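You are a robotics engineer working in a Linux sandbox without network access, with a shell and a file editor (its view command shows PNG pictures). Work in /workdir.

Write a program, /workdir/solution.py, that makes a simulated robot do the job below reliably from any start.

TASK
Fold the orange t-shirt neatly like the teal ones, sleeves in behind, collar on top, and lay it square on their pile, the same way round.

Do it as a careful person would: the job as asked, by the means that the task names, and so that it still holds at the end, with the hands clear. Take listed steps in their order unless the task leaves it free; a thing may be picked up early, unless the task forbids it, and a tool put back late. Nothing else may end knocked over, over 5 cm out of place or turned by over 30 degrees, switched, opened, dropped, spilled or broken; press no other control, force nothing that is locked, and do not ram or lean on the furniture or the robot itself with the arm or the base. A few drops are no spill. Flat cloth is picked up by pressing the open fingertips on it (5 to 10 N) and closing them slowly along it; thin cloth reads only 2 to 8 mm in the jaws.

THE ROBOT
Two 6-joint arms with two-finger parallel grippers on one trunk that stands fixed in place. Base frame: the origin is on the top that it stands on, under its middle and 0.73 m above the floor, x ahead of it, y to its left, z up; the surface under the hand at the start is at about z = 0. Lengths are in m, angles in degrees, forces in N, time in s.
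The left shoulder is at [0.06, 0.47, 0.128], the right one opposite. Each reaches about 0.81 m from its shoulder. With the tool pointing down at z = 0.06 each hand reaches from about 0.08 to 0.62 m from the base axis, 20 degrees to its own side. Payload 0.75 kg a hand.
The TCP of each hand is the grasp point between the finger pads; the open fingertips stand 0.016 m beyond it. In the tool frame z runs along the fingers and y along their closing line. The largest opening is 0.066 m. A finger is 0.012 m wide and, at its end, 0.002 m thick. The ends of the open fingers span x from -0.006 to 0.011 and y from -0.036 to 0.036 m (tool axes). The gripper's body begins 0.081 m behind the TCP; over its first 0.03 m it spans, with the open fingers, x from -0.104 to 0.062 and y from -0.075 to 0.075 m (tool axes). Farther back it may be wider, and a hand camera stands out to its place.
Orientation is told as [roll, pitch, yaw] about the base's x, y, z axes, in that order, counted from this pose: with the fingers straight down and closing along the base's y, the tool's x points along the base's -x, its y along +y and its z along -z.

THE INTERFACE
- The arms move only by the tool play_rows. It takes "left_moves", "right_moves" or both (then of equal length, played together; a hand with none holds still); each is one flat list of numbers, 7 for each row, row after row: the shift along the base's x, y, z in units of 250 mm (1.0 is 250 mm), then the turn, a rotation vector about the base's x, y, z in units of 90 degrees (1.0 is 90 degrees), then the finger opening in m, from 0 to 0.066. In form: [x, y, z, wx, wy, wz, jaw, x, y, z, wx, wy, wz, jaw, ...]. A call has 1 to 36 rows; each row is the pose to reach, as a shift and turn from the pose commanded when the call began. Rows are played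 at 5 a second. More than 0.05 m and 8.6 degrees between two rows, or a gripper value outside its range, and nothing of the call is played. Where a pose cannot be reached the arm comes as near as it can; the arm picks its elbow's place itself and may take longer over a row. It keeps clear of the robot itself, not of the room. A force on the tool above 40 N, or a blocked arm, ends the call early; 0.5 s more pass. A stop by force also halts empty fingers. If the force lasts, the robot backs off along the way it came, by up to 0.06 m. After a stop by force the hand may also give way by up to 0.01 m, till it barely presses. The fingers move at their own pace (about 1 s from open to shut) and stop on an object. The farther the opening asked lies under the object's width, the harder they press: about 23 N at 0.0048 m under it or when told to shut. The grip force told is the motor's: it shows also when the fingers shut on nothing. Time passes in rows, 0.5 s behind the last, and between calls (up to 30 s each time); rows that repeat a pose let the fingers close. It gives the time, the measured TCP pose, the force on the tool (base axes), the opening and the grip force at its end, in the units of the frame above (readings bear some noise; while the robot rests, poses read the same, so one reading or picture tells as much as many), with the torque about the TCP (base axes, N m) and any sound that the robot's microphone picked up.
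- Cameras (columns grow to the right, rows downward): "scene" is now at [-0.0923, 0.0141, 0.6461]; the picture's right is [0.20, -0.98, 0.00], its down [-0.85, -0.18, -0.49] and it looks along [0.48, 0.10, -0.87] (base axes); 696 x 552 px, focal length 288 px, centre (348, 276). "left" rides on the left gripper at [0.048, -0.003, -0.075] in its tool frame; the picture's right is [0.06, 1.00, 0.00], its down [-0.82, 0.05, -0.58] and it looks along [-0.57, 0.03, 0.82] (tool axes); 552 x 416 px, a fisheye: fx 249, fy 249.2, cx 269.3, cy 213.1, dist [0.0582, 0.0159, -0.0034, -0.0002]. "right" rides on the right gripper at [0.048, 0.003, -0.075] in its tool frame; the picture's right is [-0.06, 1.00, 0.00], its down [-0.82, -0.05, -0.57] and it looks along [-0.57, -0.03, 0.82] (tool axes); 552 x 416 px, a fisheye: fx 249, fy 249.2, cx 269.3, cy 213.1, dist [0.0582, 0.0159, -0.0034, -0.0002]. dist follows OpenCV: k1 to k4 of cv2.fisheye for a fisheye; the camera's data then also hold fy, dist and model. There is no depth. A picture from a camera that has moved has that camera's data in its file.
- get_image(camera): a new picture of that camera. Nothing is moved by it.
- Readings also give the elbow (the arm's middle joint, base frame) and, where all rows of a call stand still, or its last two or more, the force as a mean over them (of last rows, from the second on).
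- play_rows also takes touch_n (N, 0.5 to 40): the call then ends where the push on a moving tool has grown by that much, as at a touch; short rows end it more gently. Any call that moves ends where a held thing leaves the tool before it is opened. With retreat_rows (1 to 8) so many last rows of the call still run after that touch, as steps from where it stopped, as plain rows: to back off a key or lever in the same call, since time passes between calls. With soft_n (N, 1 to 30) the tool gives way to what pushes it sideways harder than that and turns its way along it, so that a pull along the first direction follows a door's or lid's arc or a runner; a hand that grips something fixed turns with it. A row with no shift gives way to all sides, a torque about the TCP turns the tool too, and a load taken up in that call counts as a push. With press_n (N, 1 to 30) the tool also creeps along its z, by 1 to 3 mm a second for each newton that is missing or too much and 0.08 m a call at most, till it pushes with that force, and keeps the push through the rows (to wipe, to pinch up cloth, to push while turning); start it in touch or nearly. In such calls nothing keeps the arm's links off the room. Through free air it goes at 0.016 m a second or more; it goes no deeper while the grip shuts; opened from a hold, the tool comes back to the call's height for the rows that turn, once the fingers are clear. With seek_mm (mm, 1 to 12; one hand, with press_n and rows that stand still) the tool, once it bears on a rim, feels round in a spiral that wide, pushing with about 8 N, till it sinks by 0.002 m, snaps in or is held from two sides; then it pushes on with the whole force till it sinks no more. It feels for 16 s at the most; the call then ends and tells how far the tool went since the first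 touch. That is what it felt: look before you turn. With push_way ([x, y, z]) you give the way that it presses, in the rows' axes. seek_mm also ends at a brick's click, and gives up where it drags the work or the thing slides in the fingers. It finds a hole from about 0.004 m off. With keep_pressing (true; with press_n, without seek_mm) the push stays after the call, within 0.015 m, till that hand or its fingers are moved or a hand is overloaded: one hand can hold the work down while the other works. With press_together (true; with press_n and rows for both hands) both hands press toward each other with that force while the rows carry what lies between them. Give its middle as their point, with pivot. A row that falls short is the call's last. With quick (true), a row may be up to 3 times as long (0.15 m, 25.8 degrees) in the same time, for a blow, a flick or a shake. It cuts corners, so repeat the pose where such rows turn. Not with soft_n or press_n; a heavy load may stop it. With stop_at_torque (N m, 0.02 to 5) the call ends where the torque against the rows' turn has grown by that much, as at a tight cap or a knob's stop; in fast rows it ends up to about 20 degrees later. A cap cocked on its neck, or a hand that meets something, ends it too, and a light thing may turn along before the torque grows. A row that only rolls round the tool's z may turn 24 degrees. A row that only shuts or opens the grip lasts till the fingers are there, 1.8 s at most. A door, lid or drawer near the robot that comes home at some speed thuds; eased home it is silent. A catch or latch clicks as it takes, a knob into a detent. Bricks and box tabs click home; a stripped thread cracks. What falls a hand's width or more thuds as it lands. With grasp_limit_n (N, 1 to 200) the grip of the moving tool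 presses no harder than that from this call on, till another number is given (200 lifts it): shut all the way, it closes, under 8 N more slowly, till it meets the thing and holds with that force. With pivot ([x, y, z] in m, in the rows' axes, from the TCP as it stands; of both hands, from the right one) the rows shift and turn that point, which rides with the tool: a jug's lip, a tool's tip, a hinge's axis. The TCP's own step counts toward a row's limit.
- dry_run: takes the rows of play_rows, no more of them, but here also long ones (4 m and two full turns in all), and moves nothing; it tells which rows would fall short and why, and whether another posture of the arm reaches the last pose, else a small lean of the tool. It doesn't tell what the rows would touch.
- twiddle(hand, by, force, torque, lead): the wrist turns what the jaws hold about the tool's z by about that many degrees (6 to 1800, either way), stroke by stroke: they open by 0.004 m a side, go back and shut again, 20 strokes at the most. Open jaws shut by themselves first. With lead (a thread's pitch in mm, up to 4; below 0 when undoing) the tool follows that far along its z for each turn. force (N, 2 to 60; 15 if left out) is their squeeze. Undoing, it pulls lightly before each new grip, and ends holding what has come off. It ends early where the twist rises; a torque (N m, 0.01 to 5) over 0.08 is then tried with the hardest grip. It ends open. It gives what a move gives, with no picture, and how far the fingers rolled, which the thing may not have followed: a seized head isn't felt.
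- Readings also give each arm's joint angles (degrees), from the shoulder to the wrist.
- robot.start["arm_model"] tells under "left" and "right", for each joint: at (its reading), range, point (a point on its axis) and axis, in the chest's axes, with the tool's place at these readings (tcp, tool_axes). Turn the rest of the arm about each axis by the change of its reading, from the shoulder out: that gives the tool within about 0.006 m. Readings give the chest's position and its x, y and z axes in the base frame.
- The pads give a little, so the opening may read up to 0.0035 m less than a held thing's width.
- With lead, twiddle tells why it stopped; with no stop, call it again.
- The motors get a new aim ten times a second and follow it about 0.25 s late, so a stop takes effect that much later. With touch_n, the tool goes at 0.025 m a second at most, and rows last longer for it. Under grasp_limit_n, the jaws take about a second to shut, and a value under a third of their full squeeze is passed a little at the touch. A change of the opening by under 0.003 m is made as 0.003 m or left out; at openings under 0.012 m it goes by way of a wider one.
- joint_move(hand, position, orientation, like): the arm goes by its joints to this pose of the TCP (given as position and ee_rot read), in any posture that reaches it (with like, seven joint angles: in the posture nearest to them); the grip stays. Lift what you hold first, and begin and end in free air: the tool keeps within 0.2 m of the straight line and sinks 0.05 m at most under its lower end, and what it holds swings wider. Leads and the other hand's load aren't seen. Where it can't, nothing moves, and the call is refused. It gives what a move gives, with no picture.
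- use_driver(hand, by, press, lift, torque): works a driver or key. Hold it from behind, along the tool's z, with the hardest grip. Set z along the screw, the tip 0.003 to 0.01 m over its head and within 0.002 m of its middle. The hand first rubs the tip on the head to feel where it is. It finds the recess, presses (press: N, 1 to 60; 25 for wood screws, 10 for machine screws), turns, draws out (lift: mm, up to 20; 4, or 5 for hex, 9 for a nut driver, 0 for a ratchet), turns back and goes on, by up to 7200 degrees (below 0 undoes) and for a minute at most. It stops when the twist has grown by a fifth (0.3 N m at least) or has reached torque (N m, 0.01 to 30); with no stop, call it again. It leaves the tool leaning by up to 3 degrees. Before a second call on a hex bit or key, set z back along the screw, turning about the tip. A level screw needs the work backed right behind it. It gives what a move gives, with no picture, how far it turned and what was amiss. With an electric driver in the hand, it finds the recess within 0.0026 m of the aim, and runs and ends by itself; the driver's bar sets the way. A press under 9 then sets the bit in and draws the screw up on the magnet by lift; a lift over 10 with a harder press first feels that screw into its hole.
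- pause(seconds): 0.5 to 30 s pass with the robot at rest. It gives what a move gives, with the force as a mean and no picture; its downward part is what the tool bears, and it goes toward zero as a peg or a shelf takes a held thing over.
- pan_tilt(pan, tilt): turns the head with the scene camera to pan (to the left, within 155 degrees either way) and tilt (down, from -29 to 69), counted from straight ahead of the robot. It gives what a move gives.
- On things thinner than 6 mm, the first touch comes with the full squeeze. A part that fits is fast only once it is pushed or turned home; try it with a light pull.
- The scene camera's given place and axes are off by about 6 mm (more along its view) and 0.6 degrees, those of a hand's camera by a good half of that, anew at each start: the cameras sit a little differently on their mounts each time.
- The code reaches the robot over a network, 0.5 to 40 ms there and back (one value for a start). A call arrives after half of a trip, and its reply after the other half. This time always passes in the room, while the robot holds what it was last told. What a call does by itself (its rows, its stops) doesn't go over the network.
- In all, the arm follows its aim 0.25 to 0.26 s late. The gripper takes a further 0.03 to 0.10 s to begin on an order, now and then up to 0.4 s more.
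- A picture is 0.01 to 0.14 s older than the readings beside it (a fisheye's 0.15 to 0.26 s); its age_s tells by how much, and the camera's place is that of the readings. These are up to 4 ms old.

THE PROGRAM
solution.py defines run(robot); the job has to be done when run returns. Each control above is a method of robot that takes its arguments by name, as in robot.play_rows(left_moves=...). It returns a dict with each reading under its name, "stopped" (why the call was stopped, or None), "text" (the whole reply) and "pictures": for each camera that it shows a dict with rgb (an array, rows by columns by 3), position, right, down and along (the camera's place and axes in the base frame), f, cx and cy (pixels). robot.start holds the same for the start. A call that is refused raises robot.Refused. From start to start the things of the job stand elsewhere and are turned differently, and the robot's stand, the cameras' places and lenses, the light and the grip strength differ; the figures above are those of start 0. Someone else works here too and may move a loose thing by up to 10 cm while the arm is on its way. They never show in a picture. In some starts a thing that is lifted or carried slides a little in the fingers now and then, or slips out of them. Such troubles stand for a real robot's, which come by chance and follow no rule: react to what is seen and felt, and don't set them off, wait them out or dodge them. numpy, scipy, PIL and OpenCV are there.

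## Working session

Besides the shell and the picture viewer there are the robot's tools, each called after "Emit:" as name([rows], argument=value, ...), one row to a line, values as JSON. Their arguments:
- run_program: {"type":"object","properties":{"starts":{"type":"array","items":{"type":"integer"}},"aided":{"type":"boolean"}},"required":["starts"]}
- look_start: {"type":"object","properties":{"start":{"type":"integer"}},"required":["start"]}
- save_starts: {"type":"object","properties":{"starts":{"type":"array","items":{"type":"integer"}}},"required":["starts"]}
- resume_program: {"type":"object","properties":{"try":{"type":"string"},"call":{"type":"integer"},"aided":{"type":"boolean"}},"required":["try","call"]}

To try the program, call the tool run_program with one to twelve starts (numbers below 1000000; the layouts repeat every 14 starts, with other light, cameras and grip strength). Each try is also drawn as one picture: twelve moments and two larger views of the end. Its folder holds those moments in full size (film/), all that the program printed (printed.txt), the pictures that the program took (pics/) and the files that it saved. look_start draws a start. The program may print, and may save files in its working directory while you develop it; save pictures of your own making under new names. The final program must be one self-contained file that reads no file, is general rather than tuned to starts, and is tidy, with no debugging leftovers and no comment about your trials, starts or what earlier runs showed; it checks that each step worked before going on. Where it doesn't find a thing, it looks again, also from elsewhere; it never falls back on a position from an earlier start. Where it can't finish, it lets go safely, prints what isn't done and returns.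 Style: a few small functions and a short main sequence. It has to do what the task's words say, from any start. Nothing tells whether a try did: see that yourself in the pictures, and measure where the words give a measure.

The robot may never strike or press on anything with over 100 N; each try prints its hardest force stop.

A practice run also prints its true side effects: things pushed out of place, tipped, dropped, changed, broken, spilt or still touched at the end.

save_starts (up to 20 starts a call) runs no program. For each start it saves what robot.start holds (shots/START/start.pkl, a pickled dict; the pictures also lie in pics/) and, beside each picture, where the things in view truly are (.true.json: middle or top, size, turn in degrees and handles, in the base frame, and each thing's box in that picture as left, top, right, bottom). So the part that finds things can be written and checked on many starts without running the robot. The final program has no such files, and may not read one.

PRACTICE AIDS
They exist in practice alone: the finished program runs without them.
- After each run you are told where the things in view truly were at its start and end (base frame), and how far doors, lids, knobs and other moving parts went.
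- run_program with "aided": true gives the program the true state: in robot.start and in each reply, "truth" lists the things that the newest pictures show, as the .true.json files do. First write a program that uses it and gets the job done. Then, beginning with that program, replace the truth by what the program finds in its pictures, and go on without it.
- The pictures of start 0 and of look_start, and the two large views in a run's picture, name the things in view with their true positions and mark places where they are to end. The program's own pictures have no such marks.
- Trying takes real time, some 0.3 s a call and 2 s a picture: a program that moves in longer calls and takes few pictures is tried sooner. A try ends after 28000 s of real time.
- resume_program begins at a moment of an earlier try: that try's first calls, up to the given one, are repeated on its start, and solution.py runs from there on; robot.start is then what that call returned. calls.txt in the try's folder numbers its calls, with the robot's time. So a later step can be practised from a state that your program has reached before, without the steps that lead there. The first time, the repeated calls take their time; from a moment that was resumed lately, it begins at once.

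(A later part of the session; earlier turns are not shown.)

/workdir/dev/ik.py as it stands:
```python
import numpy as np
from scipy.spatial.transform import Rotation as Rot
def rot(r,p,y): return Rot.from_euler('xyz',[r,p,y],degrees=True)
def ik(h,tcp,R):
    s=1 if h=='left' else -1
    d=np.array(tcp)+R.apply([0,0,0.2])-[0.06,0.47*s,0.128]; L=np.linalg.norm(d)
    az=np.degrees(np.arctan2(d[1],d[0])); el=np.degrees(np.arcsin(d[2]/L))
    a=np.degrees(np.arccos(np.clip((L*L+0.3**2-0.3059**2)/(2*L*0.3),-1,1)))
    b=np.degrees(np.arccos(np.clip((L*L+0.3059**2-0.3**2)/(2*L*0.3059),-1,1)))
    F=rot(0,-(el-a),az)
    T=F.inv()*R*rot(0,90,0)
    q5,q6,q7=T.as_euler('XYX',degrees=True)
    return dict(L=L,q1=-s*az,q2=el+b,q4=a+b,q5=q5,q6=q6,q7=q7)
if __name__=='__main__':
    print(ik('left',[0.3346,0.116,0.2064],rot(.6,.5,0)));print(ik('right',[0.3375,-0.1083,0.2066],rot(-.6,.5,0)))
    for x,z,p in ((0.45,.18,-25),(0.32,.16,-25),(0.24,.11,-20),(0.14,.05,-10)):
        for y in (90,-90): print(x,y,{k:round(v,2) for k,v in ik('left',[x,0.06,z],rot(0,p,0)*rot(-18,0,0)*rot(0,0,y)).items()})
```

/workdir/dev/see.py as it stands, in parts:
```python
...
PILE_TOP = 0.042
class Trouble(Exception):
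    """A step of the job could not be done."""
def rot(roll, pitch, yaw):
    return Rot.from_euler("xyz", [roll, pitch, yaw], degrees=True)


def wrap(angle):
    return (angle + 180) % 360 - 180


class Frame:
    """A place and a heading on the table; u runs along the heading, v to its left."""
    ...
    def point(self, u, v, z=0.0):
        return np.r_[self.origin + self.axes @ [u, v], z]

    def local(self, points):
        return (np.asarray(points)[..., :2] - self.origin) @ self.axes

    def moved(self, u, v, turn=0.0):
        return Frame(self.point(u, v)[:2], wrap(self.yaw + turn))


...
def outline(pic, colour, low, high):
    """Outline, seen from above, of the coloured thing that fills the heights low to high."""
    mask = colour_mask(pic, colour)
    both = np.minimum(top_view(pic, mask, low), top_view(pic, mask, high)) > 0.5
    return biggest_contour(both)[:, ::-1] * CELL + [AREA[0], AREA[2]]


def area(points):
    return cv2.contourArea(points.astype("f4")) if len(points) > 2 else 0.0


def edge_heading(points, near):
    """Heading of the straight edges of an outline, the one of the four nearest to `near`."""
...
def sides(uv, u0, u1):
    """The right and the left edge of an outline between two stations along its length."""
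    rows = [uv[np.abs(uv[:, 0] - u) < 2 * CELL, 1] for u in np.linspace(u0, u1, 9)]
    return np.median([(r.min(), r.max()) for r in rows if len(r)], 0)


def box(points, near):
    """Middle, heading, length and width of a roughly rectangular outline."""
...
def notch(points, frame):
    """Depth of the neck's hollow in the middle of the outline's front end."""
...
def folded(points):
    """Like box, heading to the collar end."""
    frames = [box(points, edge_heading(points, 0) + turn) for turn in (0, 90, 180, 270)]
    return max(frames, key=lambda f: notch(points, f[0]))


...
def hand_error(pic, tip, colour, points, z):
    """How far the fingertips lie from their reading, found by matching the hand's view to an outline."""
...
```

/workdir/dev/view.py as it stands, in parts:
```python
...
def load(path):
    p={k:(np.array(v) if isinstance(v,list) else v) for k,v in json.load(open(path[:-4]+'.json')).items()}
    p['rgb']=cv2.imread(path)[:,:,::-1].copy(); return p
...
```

```bash
cd /workdir; python3 - <<'E'
s=open('dev/see.py').read()
s=s.replace('''    frames = [box(points, edge_heading(points, 0) + turn) for turn in (0, 90, 180, 270)]
    return max(frames, key=lambda f: notch(points, f[0]))''','''    frame, length, width = box(points, 0)
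    turns = (0, 180) if length > width else (90, 270)
    return max((box(points, frame.yaw + t) for t in turns), key=lambda b: notch(points, b[0]))''')
open('dev/see.py','w').write(s)
E
cat > dev/arms.py <<'E'


HANDS = ("left", "right")
SIDE = {"left": 1, "right": -1}
TIP = np.array([0, 0, -0.016])
LOG = open('log.txt', 'w')
def log(*a): print(*a, file=LOG, flush=True)
def mm(x): return np.round(np.array(x) * 1e3).astype(int).tolist()


class Slip(Trouble):
    """The cloth left a hand."""


def reachable(hand, tip, turn):
    """The given turn of the hand, leaned outward as little as the arm's length needs."""
    shoulder = np.array([0.06, 0.47 * SIDE[hand], 0.128])
    axis = np.cross([0, 0, -1.0], tip - shoulder)
    for lean in np.radians(np.arange(0, 70, 0.5)):
        leaned = Rot.from_rotvec(axis / np.linalg.norm(axis) * lean) * turn
        d = tip + leaned.apply([0, 0, 0.216]) - shoulder
        span = np.linalg.norm(d)
        rise = np.arcsin(d[2] / span) - np.arccos(min(span / 0.606, 1))
        forearm = np.r_[d[:2] / np.hypot(*d[:2]) * np.cos(rise), np.sin(rise)]
        if span < 0.594 and forearm @ leaned.apply([0, 0, -1]) > np.cos(np.radians(120)):
            return leaned
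    raise Trouble(f"the {hand} hand cannot reach {np.round(tip, 2)}")


class Arms:
    """Moves the hands through poses (fingertip place, turn, opening) given in the scene camera's map."""

    def __init__(self, robot):
        self.robot, self.state = robot, robot.start
        self.error = {h: np.zeros(3) for h in HANDS}
        self.aim = {h: self.read(h) for h in HANDS}

    def read(self, hand):
        turn = rot(*self.state[hand + "_ee_rot"])
        return self.state[hand + "_position"] + turn.apply(TIP), turn, self.gap(hand)

    def gap(self, hand):
        return self.state[hand + "_finger_gap"]

    def picture(self, camera):
        self.state = self.robot.get_image(camera=camera)
        return self.state["pictures"][camera]

    def show(s, tag, hs=HANDS):
        r = s.state
        for h in hs:
            log(f"{tag} t={r['t']} {h[0]} tip={mm(s.read(h)[0])} aim={mm(s.aim[h][0])} rot={r[h+'_ee_rot']} F={r[h+'_ft_force']} gap={r[h+'_finger_gap']} gf={r[h+'_grasp_force']}")

    def rows(self, hand, path):
        tip, turn, _ = self.aim[hand]
        tcp = tip - turn.apply(TIP)
        return [float(x) for p, r, jaw in path for x in
                (*(p - r.apply(TIP) - tcp) / 0.25, *(r * turn.inv()).as_rotvec() / (np.pi / 2), min(jaw, 0.066))]

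    def play(self, paths):
        """Plays the paths row by row; returns why they were cut short, or None."""
        for i in range(0, len(next(iter(paths.values()))), 36):
            part = {h: path[i:i + 36] for h, path in paths.items()}
            self.state = self.robot.play_rows(**{h + "_moves": self.rows(h, p) for h, p in part.items()})
            text = self.state["text"]
            cut = self.state["stopped"] or ("out of reach" if "out of reach" in text else None)
            ex = [l for l in text.split('\n') if not l.startswith(('left_','right_','chest','head','t:')) and 'joints allow' not in l]
            if ex or cut: log('   !!', self.state['t'], cut, ex)
            for h, p in part.items():
                self.aim[h] = (*self.read(h)[:2], p[-1][2]) if cut else p[-1]
            if cut:
                return cut
        return None

    def paths(self, poses, step, spin):
        paths, last = {h: [] for h in poses[0]}, {h: self.aim[h] for h in poses[0]}
        for pose in poses:
            goal = {h: (p - self.error[h], reachable(h, p - self.error[h], r), jaw) for h, (p, r, jaw) in pose.items()}
            turns = {h: (goal[h][1] * last[h][1].inv()).as_rotvec() for h in goal}
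            count = max(max(np.linalg.norm(goal[h][0] - last[h][0]) / step,
                            np.degrees(np.linalg.norm(turns[h])) / spin) for h in goal)
            for t in np.linspace(0, 1, int(count) + 2)[1:]:
                for h in goal:
                    (p0, r0, j0), (p1, _, j1) = last[h], goal[h]
                    paths[h].append((p0 + t * (p1 - p0), Rot.from_rotvec(t * turns[h]) * r0, j0 + t * (j1 - j0)))
            last = goal
        return paths

    def go(self, *poses, step=0.047, spin=8.3):
        """Moves through the poses, each a dict by hand."""
        cut = self.play(self.paths(poses, step, spin))
        if cut:
            raise Trouble(cut)

    def align(self, hand, colour, points, z):
        """Measures with the hand's camera how far the hand is from where the readings place it."""
        pic = self.picture(hand)
        found = hand_error(pic, self.read(hand)[0], colour, points, z)
        if found: log('  align', hand, np.round(found[0][:3]*1e3,1), np.round(np.degrees(found[0][3:]),1), np.round(found[1]*1e3,1), found[2])
        good = found is not None and found[1][0] < 0.003 and np.hypot(*found[0][:2]) < 0.04
        if good:
            self.error[hand][:2] = found[0][:2]
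        else: log('  ALIGN FAILED')
        return good

    def press(self, pose, force):
        """Sets the open fingertips down and corrects the depth till they bear with about that force."""
        self.go(lifted(pose, 0.022), pose, step=0.016)
        for _ in range(2):
            self.show('press', pose)
            excess = {h: self.state[h + "_ft_force"][2] - force for h in pose}
            if all(-3.5 < e < 7 for e in excess.values()):
                break
            pose = {h: (p + [0, 0, np.clip(excess[h] / 900, -0.007, 0.005)], r, j) for h, (p, r, j) in pose.items()}
            self.go(pose)
        return pose

    def shut(self, hands):
        """Closes the fingers slowly along the cloth and eases the pressure as they meet."""
        openings = np.arange(self.aim[hands[0]][2] - 0.007, 0.0135, -0.007)
        plan = [(-0.0012 * (1 - i % 2), jaw) for i, jaw in enumerate(openings)] + [(0.0015 * i, 0) for i in range(1, 6)]
        return self.play({h: [(self.aim[h][0] + [0, 0, dz], self.aim[h][1], jaw) for dz, jaw in plan] for h in hands})

    def pinch(self, pose, thickness):
        """Pinches the cloth with each hand, again where the jaws hold less than that thickness."""
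        for _ in range(3):
            pose = self.press(pose, 12)
            cut = self.shut(list(pose))
            self.show('shut', pose)
            pose = {h: (p - [0, 0, 0.002], r, j) for h, (p, r, j) in pose.items() if cut or self.gap(h) < thickness}
            if not pose:
                return
        if cut or min(map(self.gap, pose)) < 0.0015:
            raise Trouble("the fingers did not get hold of the cloth")

    def park(self, *via):
        self.go(*via, {h: (np.array([0.38, 0.17 * SIDE[h], 0.21]), rot(0, 0, 0), 0.05) for h in (via[0] if via else HANDS)})


def lifted(pose, dz, jaw=None):
    return {h: (p + [0, 0, dz], r, j if jaw is None else jaw) for h, (p, r, j) in pose.items()}
E
cat > dev/steps.py <<'E'


def tlog(arms):
    for t in arms.state.get('truth', []):
        if 'orange' in t['name']: log('   truth orange', mm(t['centre']), 'corners', mm(t['corners']), 'own', mm(t['own_corners']), 'neck', mm(t['neck']), 'top', t['top_z'])
        elif 'teal' in t['name']: log('   truth teal', mm(t['centre']), t['yaw'])


def see(arms, colour, low, high, near=None):
    points = outline(arms.picture("scene"), colour, low, high)
    b = folded(points) if near is None else box(points, near)
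    log('see', colour, arms.state['t'], mm(b[0].origin), round(b[0].yaw, 1), mm(b[1:]), 'fill', round(area(points) / b[1] / b[2], 3), 'notch', mm(notch(points, b[0])))
    tlog(arms)
    return (points, *b)


def fold_side(arms, side, width, first):
    points, frame, length, _ = see(arms, "orange", 0.002, 0.004 if first else 0.007, 0)
    right, left = sides(frame.local(points), 0.03 - length / 2, 0.2 - length / 2 if first else length / 2 - 0.08)
    v = (left + right) / 2 + side * width / 2 if first else (left if side < 0 else right) + side * width
    line = frame.moved(-length / 2, v)
    far, near = HANDS[::side]
    drag = max(0.005, 0.115 - side * line.point(length / 2, 0)[1]) if first else 0.005

    def pose(out, z, jaw=0, roll=0, taut=0.004):
        return {far: (line.point(length - 0.065 + taut, side * out, z), rot(0, 0, line.yaw) * rot(-side * roll, 0, 0) * rot(0, -35, 0), jaw),
                near: (line.point(0.05 - taut, side * out, z), rot(0, 0, line.yaw) * rot(0, 15, 0), jaw)}

    hover = pose(0, 0.05, 0.048, taut=0)
    aside = {far: lifted(hover, 0.06)[far], near: (line.point(0.1, -side * 0.12, 0.11), *hover[near][1:])}
    arms.go(aside, hover)
    for hand in HANDS:
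        arms.align(hand, "orange", points, 0.003 if first else 0.005)
    arms.pinch(pose(0, -0.009, 0.048, taut=0), 0.0028)
    arms.go(pose(-0.02, 0.035), pose(-0.085, 0.13, roll=7), pose(-0.135, 0.173, roll=10),
            pose(-0.09, 0.12, roll=10), pose(-0.045, 0.06, roll=7), pose(-0.005, 0.025), pose(drag, 0.015), step=0.028)
    arms.show('down')
    arms.go(pose(drag, 0.015, 0.03))
    up = pose(drag - 0.015, 0.08, 0.03)
    arms.park(up, lifted(aside, 0.03))


def abreast(frame, u, z, jaw=0, pitch=0, half=0.064, lean=27):
    """Both hands side by side across the frame, closing along its length."""
    return {h: (frame.point(u, s * half, z), rot(0, 0, frame.yaw) * rot(0, pitch, 0) * rot(-s * lean, 0, 0) * rot(0, 0, -s * 90), jaw)
            for h, s in SIDE.items()}


def fold_half(arms, H, D):
    points, frame, length, _ = see(arms, "orange", 0.002, 0.01, 0)
    ridge = frame.moved(length / 2 - 0.235, 0)
    arms.go(abreast(ridge, 0, 0.13, 0.05), abreast(ridge, 0, 0.055, 0.05))
    for hand in HANDS:
        arms.align(hand, "orange", points, 0.007)
    arms.pinch(abreast(ridge, 0, -0.007, 0.05), 0.005)
    k = dict(half=0.066)
    arms.go(abreast(ridge, 0.03, 0.06, **k), abreast(ridge, D - 0.03, H - 0.02, pitch=-5, **k), abreast(ridge, D, H, pitch=-10, **k), step=0.03)
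    arms.picture('scene')
    arms.go(abreast(ridge, D - 0.2, H, pitch=-10, **k), abreast(ridge, D - 0.27, 0.09, pitch=-5, **k), abreast(ridge, D - 0.315, 0.04, **k), abreast(ridge, D - 0.33, 0.022, **k), step=0.03)
    arms.show('down')
    arms.go(abreast(ridge, D - 0.33, 0.022, 0.03, **k))
    arms.park(abreast(ridge, D - 0.31, 0.1, 0.03), abreast(ridge, D - 0.2, 0.17, 0.04, half=0.12))


def turn_packet(arms, goal):
    points, frame, _, _ = see(arms, "orange", 0.004, 0.018)
    hand = "left" if goal.origin[1] > -0.03 else "right"
    s = SIDE[hand]
    turn = wrap(goal.yaw - frame.yaw)
    turn -= 360 * s * (s * turn > 120)

    def pose(t, z):
        shift = np.clip(1.6 * t - 0.3, 0, 1)
        return {hand: (np.r_[frame.origin + shift * (goal.origin - frame.origin), z], rot(0, 0, 45 * s + t * turn), 0.066)}

    arms.go(pose(0, 0.13), pose(0, 0.07))
    arms.align(hand, "orange", points, 0.012)
    z = arms.press(pose(0, 0.002), 8)[hand][0][2]
    arms.go(*[pose(t, z) for t in np.linspace(0.125, 1, 8)], step=0.03, spin=7.6)
    arms.show('turned', [hand])
    arms.park(pose(1, 0.08), lifted(pose(0.8, 0.15), 0))


def arc(start, end, t):
    """The pose at the share t of the circular arc that takes a frame sideways to the place end."""
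    chord = end - start.origin
    u, v = start.local(end)
    half = -np.arctan(u / v) + 1e-9
    shift = rot(0, 0, np.degrees(half * (t - 1))).apply(np.r_[chord, 0])[:2] * np.sin(half * t) / np.sin(half)
    return Frame(start.origin + shift, start.yaw + np.degrees(2 * half * t))


def push_pile(arms, end, colour="teal"):
    points, frame, _, width = see(arms, colour, *((0.02, 0.036) if colour == "teal" else (0.044, 0.058)), 0)
    way = np.sign(frame.local(end)[1])

    def pose(t, back, z):
        f = arc(frame, end, t)
        return {"left": (f.point(0, -way * (0.094 + back), z), rot(0, 0, f.yaw) * rot(way * 20, 0, 0) * rot(0, 0, way * 90), 0.066)}

    arms.go(pose(0, 0.035, 0.16), pose(0, 0.035, 0.09))
    arms.align("left", colour, points, 0.034 if colour == "teal" else 0.052)
    arms.go(pose(0, 0.035, 0.04), pose(0, 0.025, 0.008), *[pose(t, 0, 0.01) for t in np.linspace(0, 1, 5)], step=0.024)
    arms.show('pushed', ['left'])
    arms.park(pose(1, 0.025, 0.025), pose(1, 0.03, 0.14))


def work_place(pile, x, y, most=8):
    chord = np.degrees(np.arctan2(x - pile.origin[0], pile.origin[1] - y))
    yaw = np.clip(2 * chord - pile.yaw, -most, most)
    chord = np.radians((yaw + pile.yaw) / 2)
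    return Frame([pile.origin[0] + (pile.origin[1] - y) * np.tan(chord), y], yaw)


def transfer(arms, mode, H):
    _, pile, pl, pw = see(arms, "teal", 0.02, 0.036, 0)
    points, K, L, W = see(arms, "orange", 0.004, 0.018, 0)
    T = PILE_TOP
    if mode in ('A', 'A2', 'D'):
        e = L / 2 - 0.012
        arms.go(abreast(K, e, 0.14, 0.052), abreast(K, e, 0.065, 0.052))
        for hand in HANDS: arms.align(hand, "orange", points, 0.012)
        arms.pinch(abreast(K, e, -0.007, 0.052), 0.006)
        def P(f, u, z, jaw=0, p=0): return abreast(f, u, z, jaw, p, half=0.066)
        if mode == 'A':
            arms.go(P(K, e - 0.005, 0.05), P(pile, -0.14, H, p=10), P(pile, -0.03, H, p=15), step=0.025); arms.picture('scene')
            arms.go(P(pile, 0.03, H, p=15), P(pile, 0.075, (H + T) / 2, p=15), P(pile, e - 0.005, T + 0.022, p=15), step=0.025)
        elif mode == 'A2':
            arms.go(P(K, e - 0.02, 0.06), P(K, -0.01, H), step=0.03)
            arms.go(P(pile, -0.14, H), step=0.025); arms.picture('scene')
            arms.go(P(pile, 0.0, H + 0.01, p=15), P(pile, 0.07, (H + T) / 2, p=15), P(pile, e - 0.005, T + 0.022, p=15), step=0.025)
        else:
            arms.go(P(K, e - 0.02, 0.06), P(K, 0, 0.17), P(K, -0.07, H), P(pile, -0.11, H), step=0.03); arms.picture('scene')
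            arms.go(P(pile, -0.06, T + 0.19, p=10), P(pile, 0.01, T + 0.13, p=15), P(pile, 0.07, T + 0.06, p=15), P(pile, e - 0.005, T + 0.022, p=15), step=0.025)
        arms.show('laid'); arms.picture('scene'); arms.picture('left'); arms.picture('right')
        arms.go(P(pile, e - 0.005, T + 0.022, 0.035, 15))
        arms.park(P(pile, e + 0.015, T + 0.08, 0.035, 15), abreast(pile, 0.06, 0.19, 0.04, half=0.12))
    elif mode == 'B':
        e = W / 2 - 0.012
        def P(f, v, z, jaw=0, roll=0, taut=0.002):
            return {'left': (f.point(0.078 + taut, v, z), rot(0, 0, f.yaw) * rot(-roll, 0, 0), jaw), 'right': (f.point(-0.062 - taut, v, z), rot(0, 0, f.yaw) * rot(0, -30, 0), jaw)}
        arms.go(P(K, e, 0.14, 0.052), P(K, e, 0.065, 0.052))
        for hand in HANDS: arms.align(hand, "orange", points, 0.012)
        arms.pinch(P(K, e, -0.007, 0.052, taut=0), 0.006)
        arms.go(P(K, e - 0.005, 0.05), P(pile, -0.12, H, roll=15), P(pile, -0.04, H, roll=20), step=0.025); arms.picture('scene')
        arms.go(P(pile, 0.03, H, roll=20), P(pile, e - 0.005, T + 0.022, roll=20), step=0.025)
        arms.show('laid'); arms.picture('scene'); arms.picture('left'); arms.picture('right')
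        arms.go(P(pile, e - 0.005, T + 0.022, 0.035, 20))
        w = P(pile, e + 0.01, T + 0.09, 0.035, 20)
        arms.park(w, {'left': lifted(w, 0.06)['left'], 'right': (pile.point(-0.06, -0.12, 0.18), *w['right'][1:])})
    elif mode == 'C':
        e = W / 2 - 0.012; u0 = -L / 2 + 0.055
        def P(f, u, z, jaw=0, p=0, taut=0.002, lean=4):
            return {h: (f.point(u, s * (e + taut), z), rot(0, 0, f.yaw) * rot(0, p, 0) * rot(-s * lean, 0, 0), jaw) for h, s in SIDE.items()}
        arms.go(P(K, u0, 0.14, 0.052), P(K, u0, 0.065, 0.052))
        for hand in HANDS: arms.align(hand, "orange", points, 0.012)
        arms.pinch(P(K, u0, -0.007, 0.052, taut=0), 0.006)
        arms.go(P(K, u0 + 0.02, 0.06, p=-10), P(K, 0.03, 0.15, p=-30), P(K, 0.08, H, p=-40), P(pile, 0.11, H, p=-40), step=0.03); arms.picture('scene')
        arms.go(P(pile, 0.06, T + 0.14, p=-35), P(pile, 0, T + 0.075, p=-25), P(pile, u0, T + 0.022, p=-5), step=0.025)
        arms.show('laid'); arms.picture('scene'); arms.picture('left'); arms.picture('right')
        arms.go(P(pile, u0, T + 0.022, 0.035, -5))
        arms.park(P(pile, u0, T + 0.09, 0.035, taut=0.02))


def layout(robot):
    c = [t for t in robot.start['truth'] if 'teal' in t['name']][0]['centre']
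    T = [(311,426),(305,400),(283,381),(388,432),(268,300),(330,392),(298,426),(286,418),(354,435),(312,388),(342,417),(365,432),(311,400),(356,444)]
    return int(np.argmin([np.hypot(a - c[0] * 1e3, b - c[1] * 1e3) for a, b in T]))


def run(robot):
    arms = Arms(robot); k = layout(robot)
    mode, HT, H, D = {0: ('B', 0.11, 0.15, 0.19), 1: ('A', 0.12, 0.165, 0.19), 2: ('B', 0.14, 0.18, 0.19), 3: ('A', 0.15, 0.15, 0.22), 4: ('D', 0.26, 0.165, 0.19), 5: ('A2', 0.15, 0.165, 0.22),
                      6: ('C', 0.245, 0.14, 0.19), 7: ('B', 0.09, 0.165, 0.19), 8: ('A2', 0.17, 0.18, 0.22), 9: ('C', 0.235, 0.15, 0.19), 10: ('A', 0.09, 0.14, 0.22), 11: ('D', 0.275, 0.15, 0.19)}[k]
    log(k, mode, HT, H, D)
    try:
        arms.state = robot.pan_tilt(pan=14, tilt=60)
        arms.park()
        _, home, _, width = see(arms, "teal", 0.02, 0.036, 0)
        fold_side(arms, 1, 0.183, True)
        fold_side(arms, -1, 0.183, False)
        fold_half(arms, H, D)
        if mode == 'A':
            work = work_place(home, 0.44, 0.06, 20); stage = work.moved(-0.27, 0, 180)
        elif mode == 'A2':
            work = work_place(home, 0.35, 0.1); stage = work.moved(-0.13, -0.24, 180)
        else:
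            work = work_place(home, 0.32, 0.12); stage = work.moved(0, -0.25, 180)
        log('work', mm(work.origin), work.yaw, 'stage', mm(stage.origin))
        turn_packet(arms, stage)
        push_pile(arms, work.origin)
        transfer(arms, mode, HT)
        push_pile(arms, home.origin, "orange")
        see(arms, "orange", 0.044, 0.058)
    except (Trouble, robot.Refused) as e:
        log('TROUBLE', e); print('TROUBLE', e)
E
cat dev/see.py dev/arms.py dev/steps.py > solution.py
cat > dev/fake.py <<'E'
import pickle,json,sys,os,numpy as np,cv2
sys.path.insert(0,'/workdir/dev')
from ik import ik,rot,Rot
src=open('/workdir/solution.py').read()
os.chdir('/tmp')
class Fake:
    class Refused(Exception): pass
    def __init__(s,k):
        s.start=pickle.load(open(f'/workdir/shots/{k}/start.pkl','rb')); s.start['truth']=json.load(open(f'/workdir/shots/{k}/pics/000_scene.true.json'))['things']; s.t=0
        s.st=dict(s.start); s.P={h:(np.array(s.start[h+'_position']),rot(*s.start[h+'_ee_rot'])) for h in ('left','right')}; s.st['truth']=[]
    def pts(s,h,p,R):
        B=np.array([[x,y,z] for x in np.linspace(-0.104,0.075,6) for y in np.linspace(-0.075,0.075,5) for z in (-0.081,-0.111)]+[[0,0,-0.15],[0,0,-0.2]])
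        return p+R.apply(B*[-1,1,-1])
    def play_rows(s,**k):
        hs=[h for h in ('left','right') if h+'_moves' in k]; M={h:np.array(k[h+'_moves']).reshape(-1,7) for h in hs}; n=len(M[hs[0]]); P0=dict(s.P); bad={}
        assert n<=36
        for i in range(n):
            for h in hs:
                m=M[h][i]; p=P0[h][0]+m[:3]*.25; R=Rot.from_rotvec(m[3:6]*np.pi/2)*P0[h][1]
                a=np.degrees((R*s.P[h][1].inv()).magnitude()); b=np.linalg.norm(p-s.P[h][0]); s.P[h]=(p,R)
                if a>8.6 or b>0.05: bad['long'+h]=(i,round(a,1),round(b,4))
                q=ik(h,p,R)
                if q['L']>0.598 or abs(q['q7'])>168 or q['q6']>123 or q['q6']<12 or abs(q['q5'])>100 or q['q4']>150: bad['ik'+h]=(i,p.round(2).tolist(),{a:round(float(b),2) for a,b in q.items()})
                B=s.pts(h,p,R); dm=np.hypot(B[:,0],B[:,1]).min()
                if dm<0.04: bad['mast'+h]=(i,round(dm,3))
                s.st[h+'_position']=p.tolist(); s.st[h+'_ee_rot']=R.as_euler('xyz',degrees=True).tolist(); s.st[h+'_finger_gap']=max(m[6],0.007); s.st[h+'_ft_force']=[0,0,10]
            a,b=[s.pts(h,*s.P[h]) for h in ('left','right')]; d=np.linalg.norm(a[:,None]-b[None],axis=-1).min()
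            if d<0.028 and d<bad.get('hands',(0,1))[1]: bad['hands']=(i,round(d,3))
        if bad: print('  t',round(s.t,1),[f.name for f in __import__('traceback').extract_stack()[2:-3]],bad)
        s.t+=n*.2+.5; s.st['t']=round(s.t,1)
        return s.st
    def get_image(s,camera): return s.st
    def pan_tilt(s,**k): return s.st
def poly(F,P):
    P=np.array([F.point(u,v)[:2] for u,v in P]); Q=np.roll(P,-1,0)
    return np.vstack([np.linspace(a,b,int(np.linalg.norm(a-b)/0.002),endpoint=False) for a,b in zip(P,Q)])
def shape(L,vl,vr):
    def half(v): return [(-L/2,v),(L/2-0.025,v),(L/2,0.055)] if v<0.12 else [(-L/2,v),(0.05,v),(0.03,0.21),(0.12,0.25),(L/2-0.025,0.093),(L/2,0.055)]
    return half(vl)+[(L/2-0.018,0)]+[(u,-v) for u,v in half(vr)[::-1]]
if __name__=='__main__':
  for k in map(int,sys.argv[1:]):
    G={};exec(src,G);f=Fake(k);Fr=G['Frame']; T=f.start['truth']; t=max(T[1:3],key=lambda t:t['centre'][2])
    W=dict(teal=poly(Fr(t['centre'][:2],t['yaw']+90),shape(.215,.092,.092)),orange=poly(Fr([0.285,T[0]['centre'][1]],1.9),shape(.45,.166,.166)))
    G['outline']=lambda pic,c,lo,hi:W[c]
    G['hand_error']=lambda *a:(np.zeros(6),np.zeros(2),100)
    def hook(name,after):
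        g=G[name]
        def w(*a,**kw):
            r=g(*a,**kw); after(*a,**kw); return r
        G[name]=w
    hook('fold_side',lambda a,s,w,first:W.update(orange=poly(Fr([0.285,0.02],1.9),shape(.45,.092,.166 if first else .092))))
    hook('fold_half',lambda *a:W.update(orange=poly(Fr([0.25,0.02],1.9),shape(.23,.097,.097))))
    hook('turn_packet',lambda a,g:W.update(orange=poly(g,shape(.23,.097,.097))))
    hook('push_pile',lambda a,e,c='teal':W.update({c:poly(G['arc'](G['box'](W[c],0)[0],e,1).moved(0,0,180),shape(.215,.092,.092))}))
    hook('transfer',lambda *a:W.update(orange=W['teal']))
    G['run'](f);print(k,f.t); os.system('grep -E "^work|TROUBLE" log.txt; head -1 log.txt')
E
python3 dev/fake.py 0 1 2 3 4 5 6 7 8 9 10 11 2>&1 | sed "s/np.float64//g; s/'w', //g"
```

```text
work [282, 120] 8.0 stage [317, -128]
0 B 0.11 0.15 0.19
work [433, 60] 20.0 stage [179, -32]
1 A 0.12 0.165 0.19
work [288, 120] 8.0 stage [323, -128]
2 B 0.14 0.18 0.19
work [440, 60] 8.756033600583182 stage [173, 19]
3 A 0.15 0.15 0.22
work [318, 120] 8.0 stage [353, -128]
4 D 0.26 0.165 0.19
work [350, 100] -3.365999135089913 stage [206, -132]
5 A2 0.15 0.165 0.22
work [320, 120] -5.967308316994311 stage [294, -129]
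6 C 0.245 0.14 0.19
work [307, 120] 8.0 stage [342, -128]
7 B 0.09 0.165 0.19
work [350, 100] 2.453785242860703 stage [230, -145]
8 A2 0.17 0.18 0.22
work [317, 120] 8.0 stage [352, -128]
9 C 0.235 0.15 0.19
work [432, 60] 20.0 stage [178, -32]
10 A 0.09 0.14 0.22
work [320, 120] 0.4000188736240311 stage [322, -130]
11 D 0.275 0.15 0.19
  t 0.9 ['fold_side'] {'hands': (4, (0.015))}
  t 12.4 ['fold_side', 'park'] {'hands': (6, (0.015))}
  t 15.3 ['fold_side'] {'hands': (4, (0.015))}
  t 26.6 ['fold_side', 'park'] {'hands': (5, (0.015))}
  t 29.3 ['fold_half'] {'hands': (8, (0.015))}
  t 74.7 ['transfer'] {'hands': (2, (0.016))}
  t 76.6 ['transfer', 'pinch', 'press'] {'hands': (3, (0.022))}
  t 78.3 ['transfer', 'pinch'] {'hands': (9, (0.023))}
  t 80.8 ['transfer'] {'hands': (0, (0.024))}
  t 88.6 ['push_pile'] {'hands': (11, (0.024))}
0 100.1
  t 0.9 ['fold_side'] {'hands': (4, (0.015))}
  t 12.4 ['fold_side', 'park'] {'hands': (6, (0.015))}
  t 15.3 ['fold_side'] {'hands': (4, (0.015))}
  t 26.6 ['fold_side', 'park'] {'hands': (5, (0.015))}
  t 29.3 ['fold_half'] {'hands': (8, (0.015))}
  t 73.7 ['transfer'] {'hands': (10, (0.016))}
  t 91.6 ['push_pile'] {'hands': (14, (0.014)), 'ikleft': (16, [0.47, -0.06, 0.1], {'L': 0.59, 'q1': 54.14, 'q2': 26.41, 'q4': 23.57, 'q5': 7.97, 'q6': 64.86, 'q7': -168.31})}
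  t 95.5 ['push_pile'] {'ikleft': (4, [0.47, -0.05, 0.02], {'L': 0.59, 'q1': 53.85, 'q2': 19.36, 'q4': 23.49, 'q5': 7.77, 'q6': 64.88, 'q7': -168.07})}
1 104.69999999999999
  t 0.9 ['fold_side'] {'hands': (4, (0.015))}
  t 12.4 ['fold_side', 'park'] {'hands': (6, (0.015))}
  t 15.3 ['fold_side'] {'hands': (4, (0.015))}
  t 26.6 ['fold_side', 'park'] {'hands': (5, (0.015))}
  t 29.3 ['fold_half'] {'hands': (8, (0.015))}
  t 73.7 ['transfer'] {'hands': (2, (0.016))}
  t 75.6 ['transfer', 'pinch', 'press'] {'hands': (3, (0.022))}
  t 77.3 ['transfer', 'pinch'] {'hands': (0, (0.022))}
  t 79.8 ['transfer'] {'hands': (0, (0.024))}
  t 88.0 ['push_pile'] {'hands': (11, (0.023))}
2 99.10000000000002
  t 0.7 ['fold_side'] {'hands': (4, (0.015))}
  t 12.2 ['fold_side', 'park'] {'hands': (6, (0.015))}
  t 15.1 ['fold_side'] {'hands': (4, (0.015))}
  t 26.4 ['fold_side', 'park'] {'hands': (5, (0.015))}
  t 29.1 ['fold_half'] {'hands': (8, (0.015))}
  t 72.3 ['transfer'] {'hands': (9, (0.015))}
  t 89.8 ['push_pile'] {'hands': (12, (0.01))}
3 102.10000000000001
  t 1.5 ['fold_side'] {'hands': (4, (0.015))}
  t 13.6 ['fold_side', 'park'] {'hands': (8, (0.018))}
  t 16.7 ['fold_side'] {'hands': (4, (0.015))}
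  t 28.0 ['fold_side', 'park'] {'hands': (5, (0.015))}
  t 30.7 ['fold_half'] {'hands': (8, (0.015))}
  t 73.7 ['transfer'] {'hands': (9, (0.018))}
  t 94.0 ['push_pile'] {'hands': (12, (0.025))}
4 105.1
  t 1.1 ['fold_side'] {'hands': (4, (0.015))}
  t 12.6 ['fold_side', 'park'] {'hands': (6, (0.015))}
  t 15.5 ['fold_side'] {'hands': (4, (0.015))}
  t 26.8 ['fold_side', 'park'] {'hands': (5, (0.015))}
  t 29.5 ['fold_half'] {'hands': (8, (0.015))}
  t 72.9 ['transfer'] {'hands': (8, (0.015))}
  t 92.5 ['push_pile'] {'hands': (9, (0.006))}
5 104.60000000000001
  t 0.9 ['fold_side'] {'hands': (4, (0.015))}
  t 12.4 ['fold_side', 'park'] {'hands': (6, (0.015))}
  t 15.3 ['fold_side'] {'hands': (4, (0.015))}
  t 26.6 ['fold_side', 'park'] {'hands': (5, (0.015))}
  t 29.3 ['fold_half'] {'hands': (8, (0.015))}
  t 88.6 ['push_pile'] {'hands': (9, (0.019))}
6 100.69999999999999
  t 1.9 ['fold_side'] {'hands': (4, (0.015))}
  t 13.4 ['fold_side', 'park'] {'hands': (6, (0.015))}
  t 16.3 ['fold_side'] {'hands': (4, (0.015))}
  t 27.6 ['fold_side', 'park'] {'hands': (5, (0.015))}
  t 30.3 ['fold_half'] {'hands': (8, (0.015))}
  t 75.5 ['transfer'] {'hands': (4, (0.012))}
  t 77.4 ['transfer', 'pinch', 'press'] {'hands': (3, (0.022))}
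  t 79.1 ['transfer', 'pinch'] {'hands': (0, (0.022))}
  t 81.6 ['transfer'] {'hands': (2, (0.023))}
7 101.30000000000001
  t 0.9 ['fold_side'] {'hands': (4, (0.015))}
  t 12.4 ['fold_side', 'park'] {'hands': (6, (0.015))}
  t 15.3 ['fold_side'] {'hands': (4, (0.015))}
  t 26.6 ['fold_side', 'park'] {'hands': (5, (0.015))}
  t 29.3 ['fold_half'] {'hands': (8, (0.015))}
  t 72.9 ['transfer'] {'hands': (8, (0.015))}
  t 92.9 ['push_pile'] {'hands': (11, (0.011))}
8 104.79999999999998
  t 0.9 ['fold_side'] {'hands': (4, (0.015))}
  t 12.4 ['fold_side', 'park'] {'hands': (6, (0.015))}
  t 15.3 ['fold_side'] {'hands': (4, (0.015))}
  t 26.6 ['fold_side', 'park'] {'hands': (5, (0.015))}
  t 29.3 ['fold_half'] {'hands': (8, (0.015))}
  t 89.6 ['push_pile'] {'hands': (12, (0.025))}
9 100.9
  t 0.9 ['fold_side'] {'hands': (4, (0.015))}
  t 12.4 ['fold_side', 'park'] {'hands': (6, (0.015))}
  t 15.3 ['fold_side'] {'hands': (4, (0.015))}
  t 26.6 ['fold_side', 'park'] {'hands': (5, (0.015))}
  t 29.3 ['fold_half'] {'hands': (8, (0.015))}
  t 73.9 ['transfer'] {'hands': (10, (0.016))}
  t 91.4 ['push_pile'] {'hands': (14, (0.014)), 'ikleft': (16, [0.47, -0.06, 0.1], {'L': 0.59, 'q1': 54.21, 'q2': 26.72, 'q4': 24.17, 'q5': 7.96, 'q6': 64.59, 'q7': -168.41})}
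  t 95.3 ['push_pile'] {'ikleft': (4, [0.47, -0.05, 0.02], {'L': 0.59, 'q1': 53.92, 'q2': 19.68, 'q4': 24.1, 'q5': 7.76, 'q6': 64.58, 'q7': -168.16})}
10 104.30000000000001
  t 0.9 ['fold_side'] {'hands': (4, (0.015))}
  t 12.4 ['fold_side', 'park'] {'hands': (6, (0.015))}
  t 15.3 ['fold_side'] {'hands': (4, (0.015))}
  t 26.6 ['fold_side', 'park'] {'hands': (5, (0.015))}
  t 29.3 ['fold_half'] {'hands': (8, (0.015))}
  t 73.1 ['transfer'] {'hands': (8, (0.019))}
  t 93.2 ['push_pile'] {'hands': (11, (0.015))}
11 104.89999999999999
```

```bash
cd /workdir; python3 - <<'E'
s=open('dev/steps.py').read()
s=s.replace("line.point(0.1, -side * 0.12, 0.11)","line.point(0.07, -side * 0.21, 0.11)")
s=s.replace("arms.go(abreast(ridge, 0, 0.13, 0.05), ","arms.go(abreast(ridge, 0, 0.13, 0.05, half=0.11), ")
s=s.replace("arms.go(abreast(K, e, 0.14, 0.052), ","arms.go(abreast(K, e, 0.15, 0.052, half=0.11), ")
s=s.replace("""arms.go(P(K, e, 0.14, 0.052), P(K, e, 0.065, 0.052))""","""arms.go({'left': P(K, e + 0.06, 0.14, 0.052)['left'], 'right': P(K, e - 0.1, 0.12, 0.052, taut=0.02)['right']}, P(K, e, 0.065, 0.052))""")
s=s.replace("f.point(-0.062 - taut, v, z), rot(0, 0, f.yaw) * rot(0, -30, 0)","f.point(-0.064 - taut, v, z), rot(0, 0, f.yaw) * rot(0, -34, 0)")
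s=s.replace("work_place(home, 0.44, 0.06, 20)","work_place(home, 0.44, 0.07, 15)")
open('dev/steps.py','w').write(s)
s=open('dev/arms.py').read()
s=s.replace("[0.38, 0.17 * SIDE[h], 0.21]","[0.38, 0.25 * SIDE[h], 0.21]")
open('dev/arms.py','w').write(s)
E
cat dev/see.py dev/arms.py dev/steps.py > solution.py; python3 dev/fake.py 0 1 2 3 4 5 6 7 8 9 10 11 2>&1 | sed "s/np.float64//g; s/'w', //g"
```

```text
work [282, 120] 8.0 stage [317, -128]
0 B 0.11 0.15 0.19
work [413, 70] 15.0 stage [152, 0]
1 A 0.12 0.165 0.19
work [288, 120] 8.0 stage [323, -128]
2 B 0.14 0.18 0.19
work [440, 70] 9.185517829932255 stage [173, 27]
3 A 0.15 0.15 0.22
work [318, 120] 8.0 stage [353, -128]
4 D 0.26 0.165 0.19
work [350, 100] -3.365999135089913 stage [206, -132]
5 A2 0.15 0.165 0.22
work [320, 120] -5.967308316994311 stage [294, -129]
6 C 0.245 0.14 0.19
work [307, 120] 8.0 stage [342, -128]
7 B 0.09 0.165 0.19
work [350, 100] 2.453785242860703 stage [230, -145]
8 A2 0.17 0.18 0.22
work [317, 120] 8.0 stage [352, -128]
9 C 0.235 0.15 0.19
work [413, 70] 15.0 stage [152, 0]
10 A 0.09 0.14 0.22
work [320, 120] 0.4000188736240311 stage [322, -130]
11 D 0.275 0.15 0.19
0 103.09999999999998
1 104.3
2 101.7
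3 104.1
4 107.10000000000001
5 107.0
6 103.3
7 103.29999999999998
8 107.19999999999999
9 103.89999999999999
10 103.90000000000002
11 107.5
```

```bash
cd /workdir; sed -i 's/work_place(home, 0.44, 0.07, 15)/work_place(home, 0.44, 0.06, 20)/' dev/steps.py; cat dev/see.py dev/arms.py dev/steps.py > solution.py; python3 dev/fake.py 1 2>&1 | tail -3
```

```text
  t 94.0 ['w', 'push_pile'] {'ikleft': (16, [0.47, -0.06, 0.1], {'L': 0.59, 'q1': 54.14, 'q2': 26.41, 'q4': 23.57, 'q5': 7.97, 'q6': 64.86, 'q7': -168.31})}
  t 97.9 ['w', 'push_pile'] {'ikleft': (4, [0.47, -0.05, 0.02], {'L': 0.59, 'q1': 53.85, 'q2': 19.36, 'q4': 23.49, 'q5': 7.77, 'q6': 64.88, 'q7': -168.07})}
1 107.1
```

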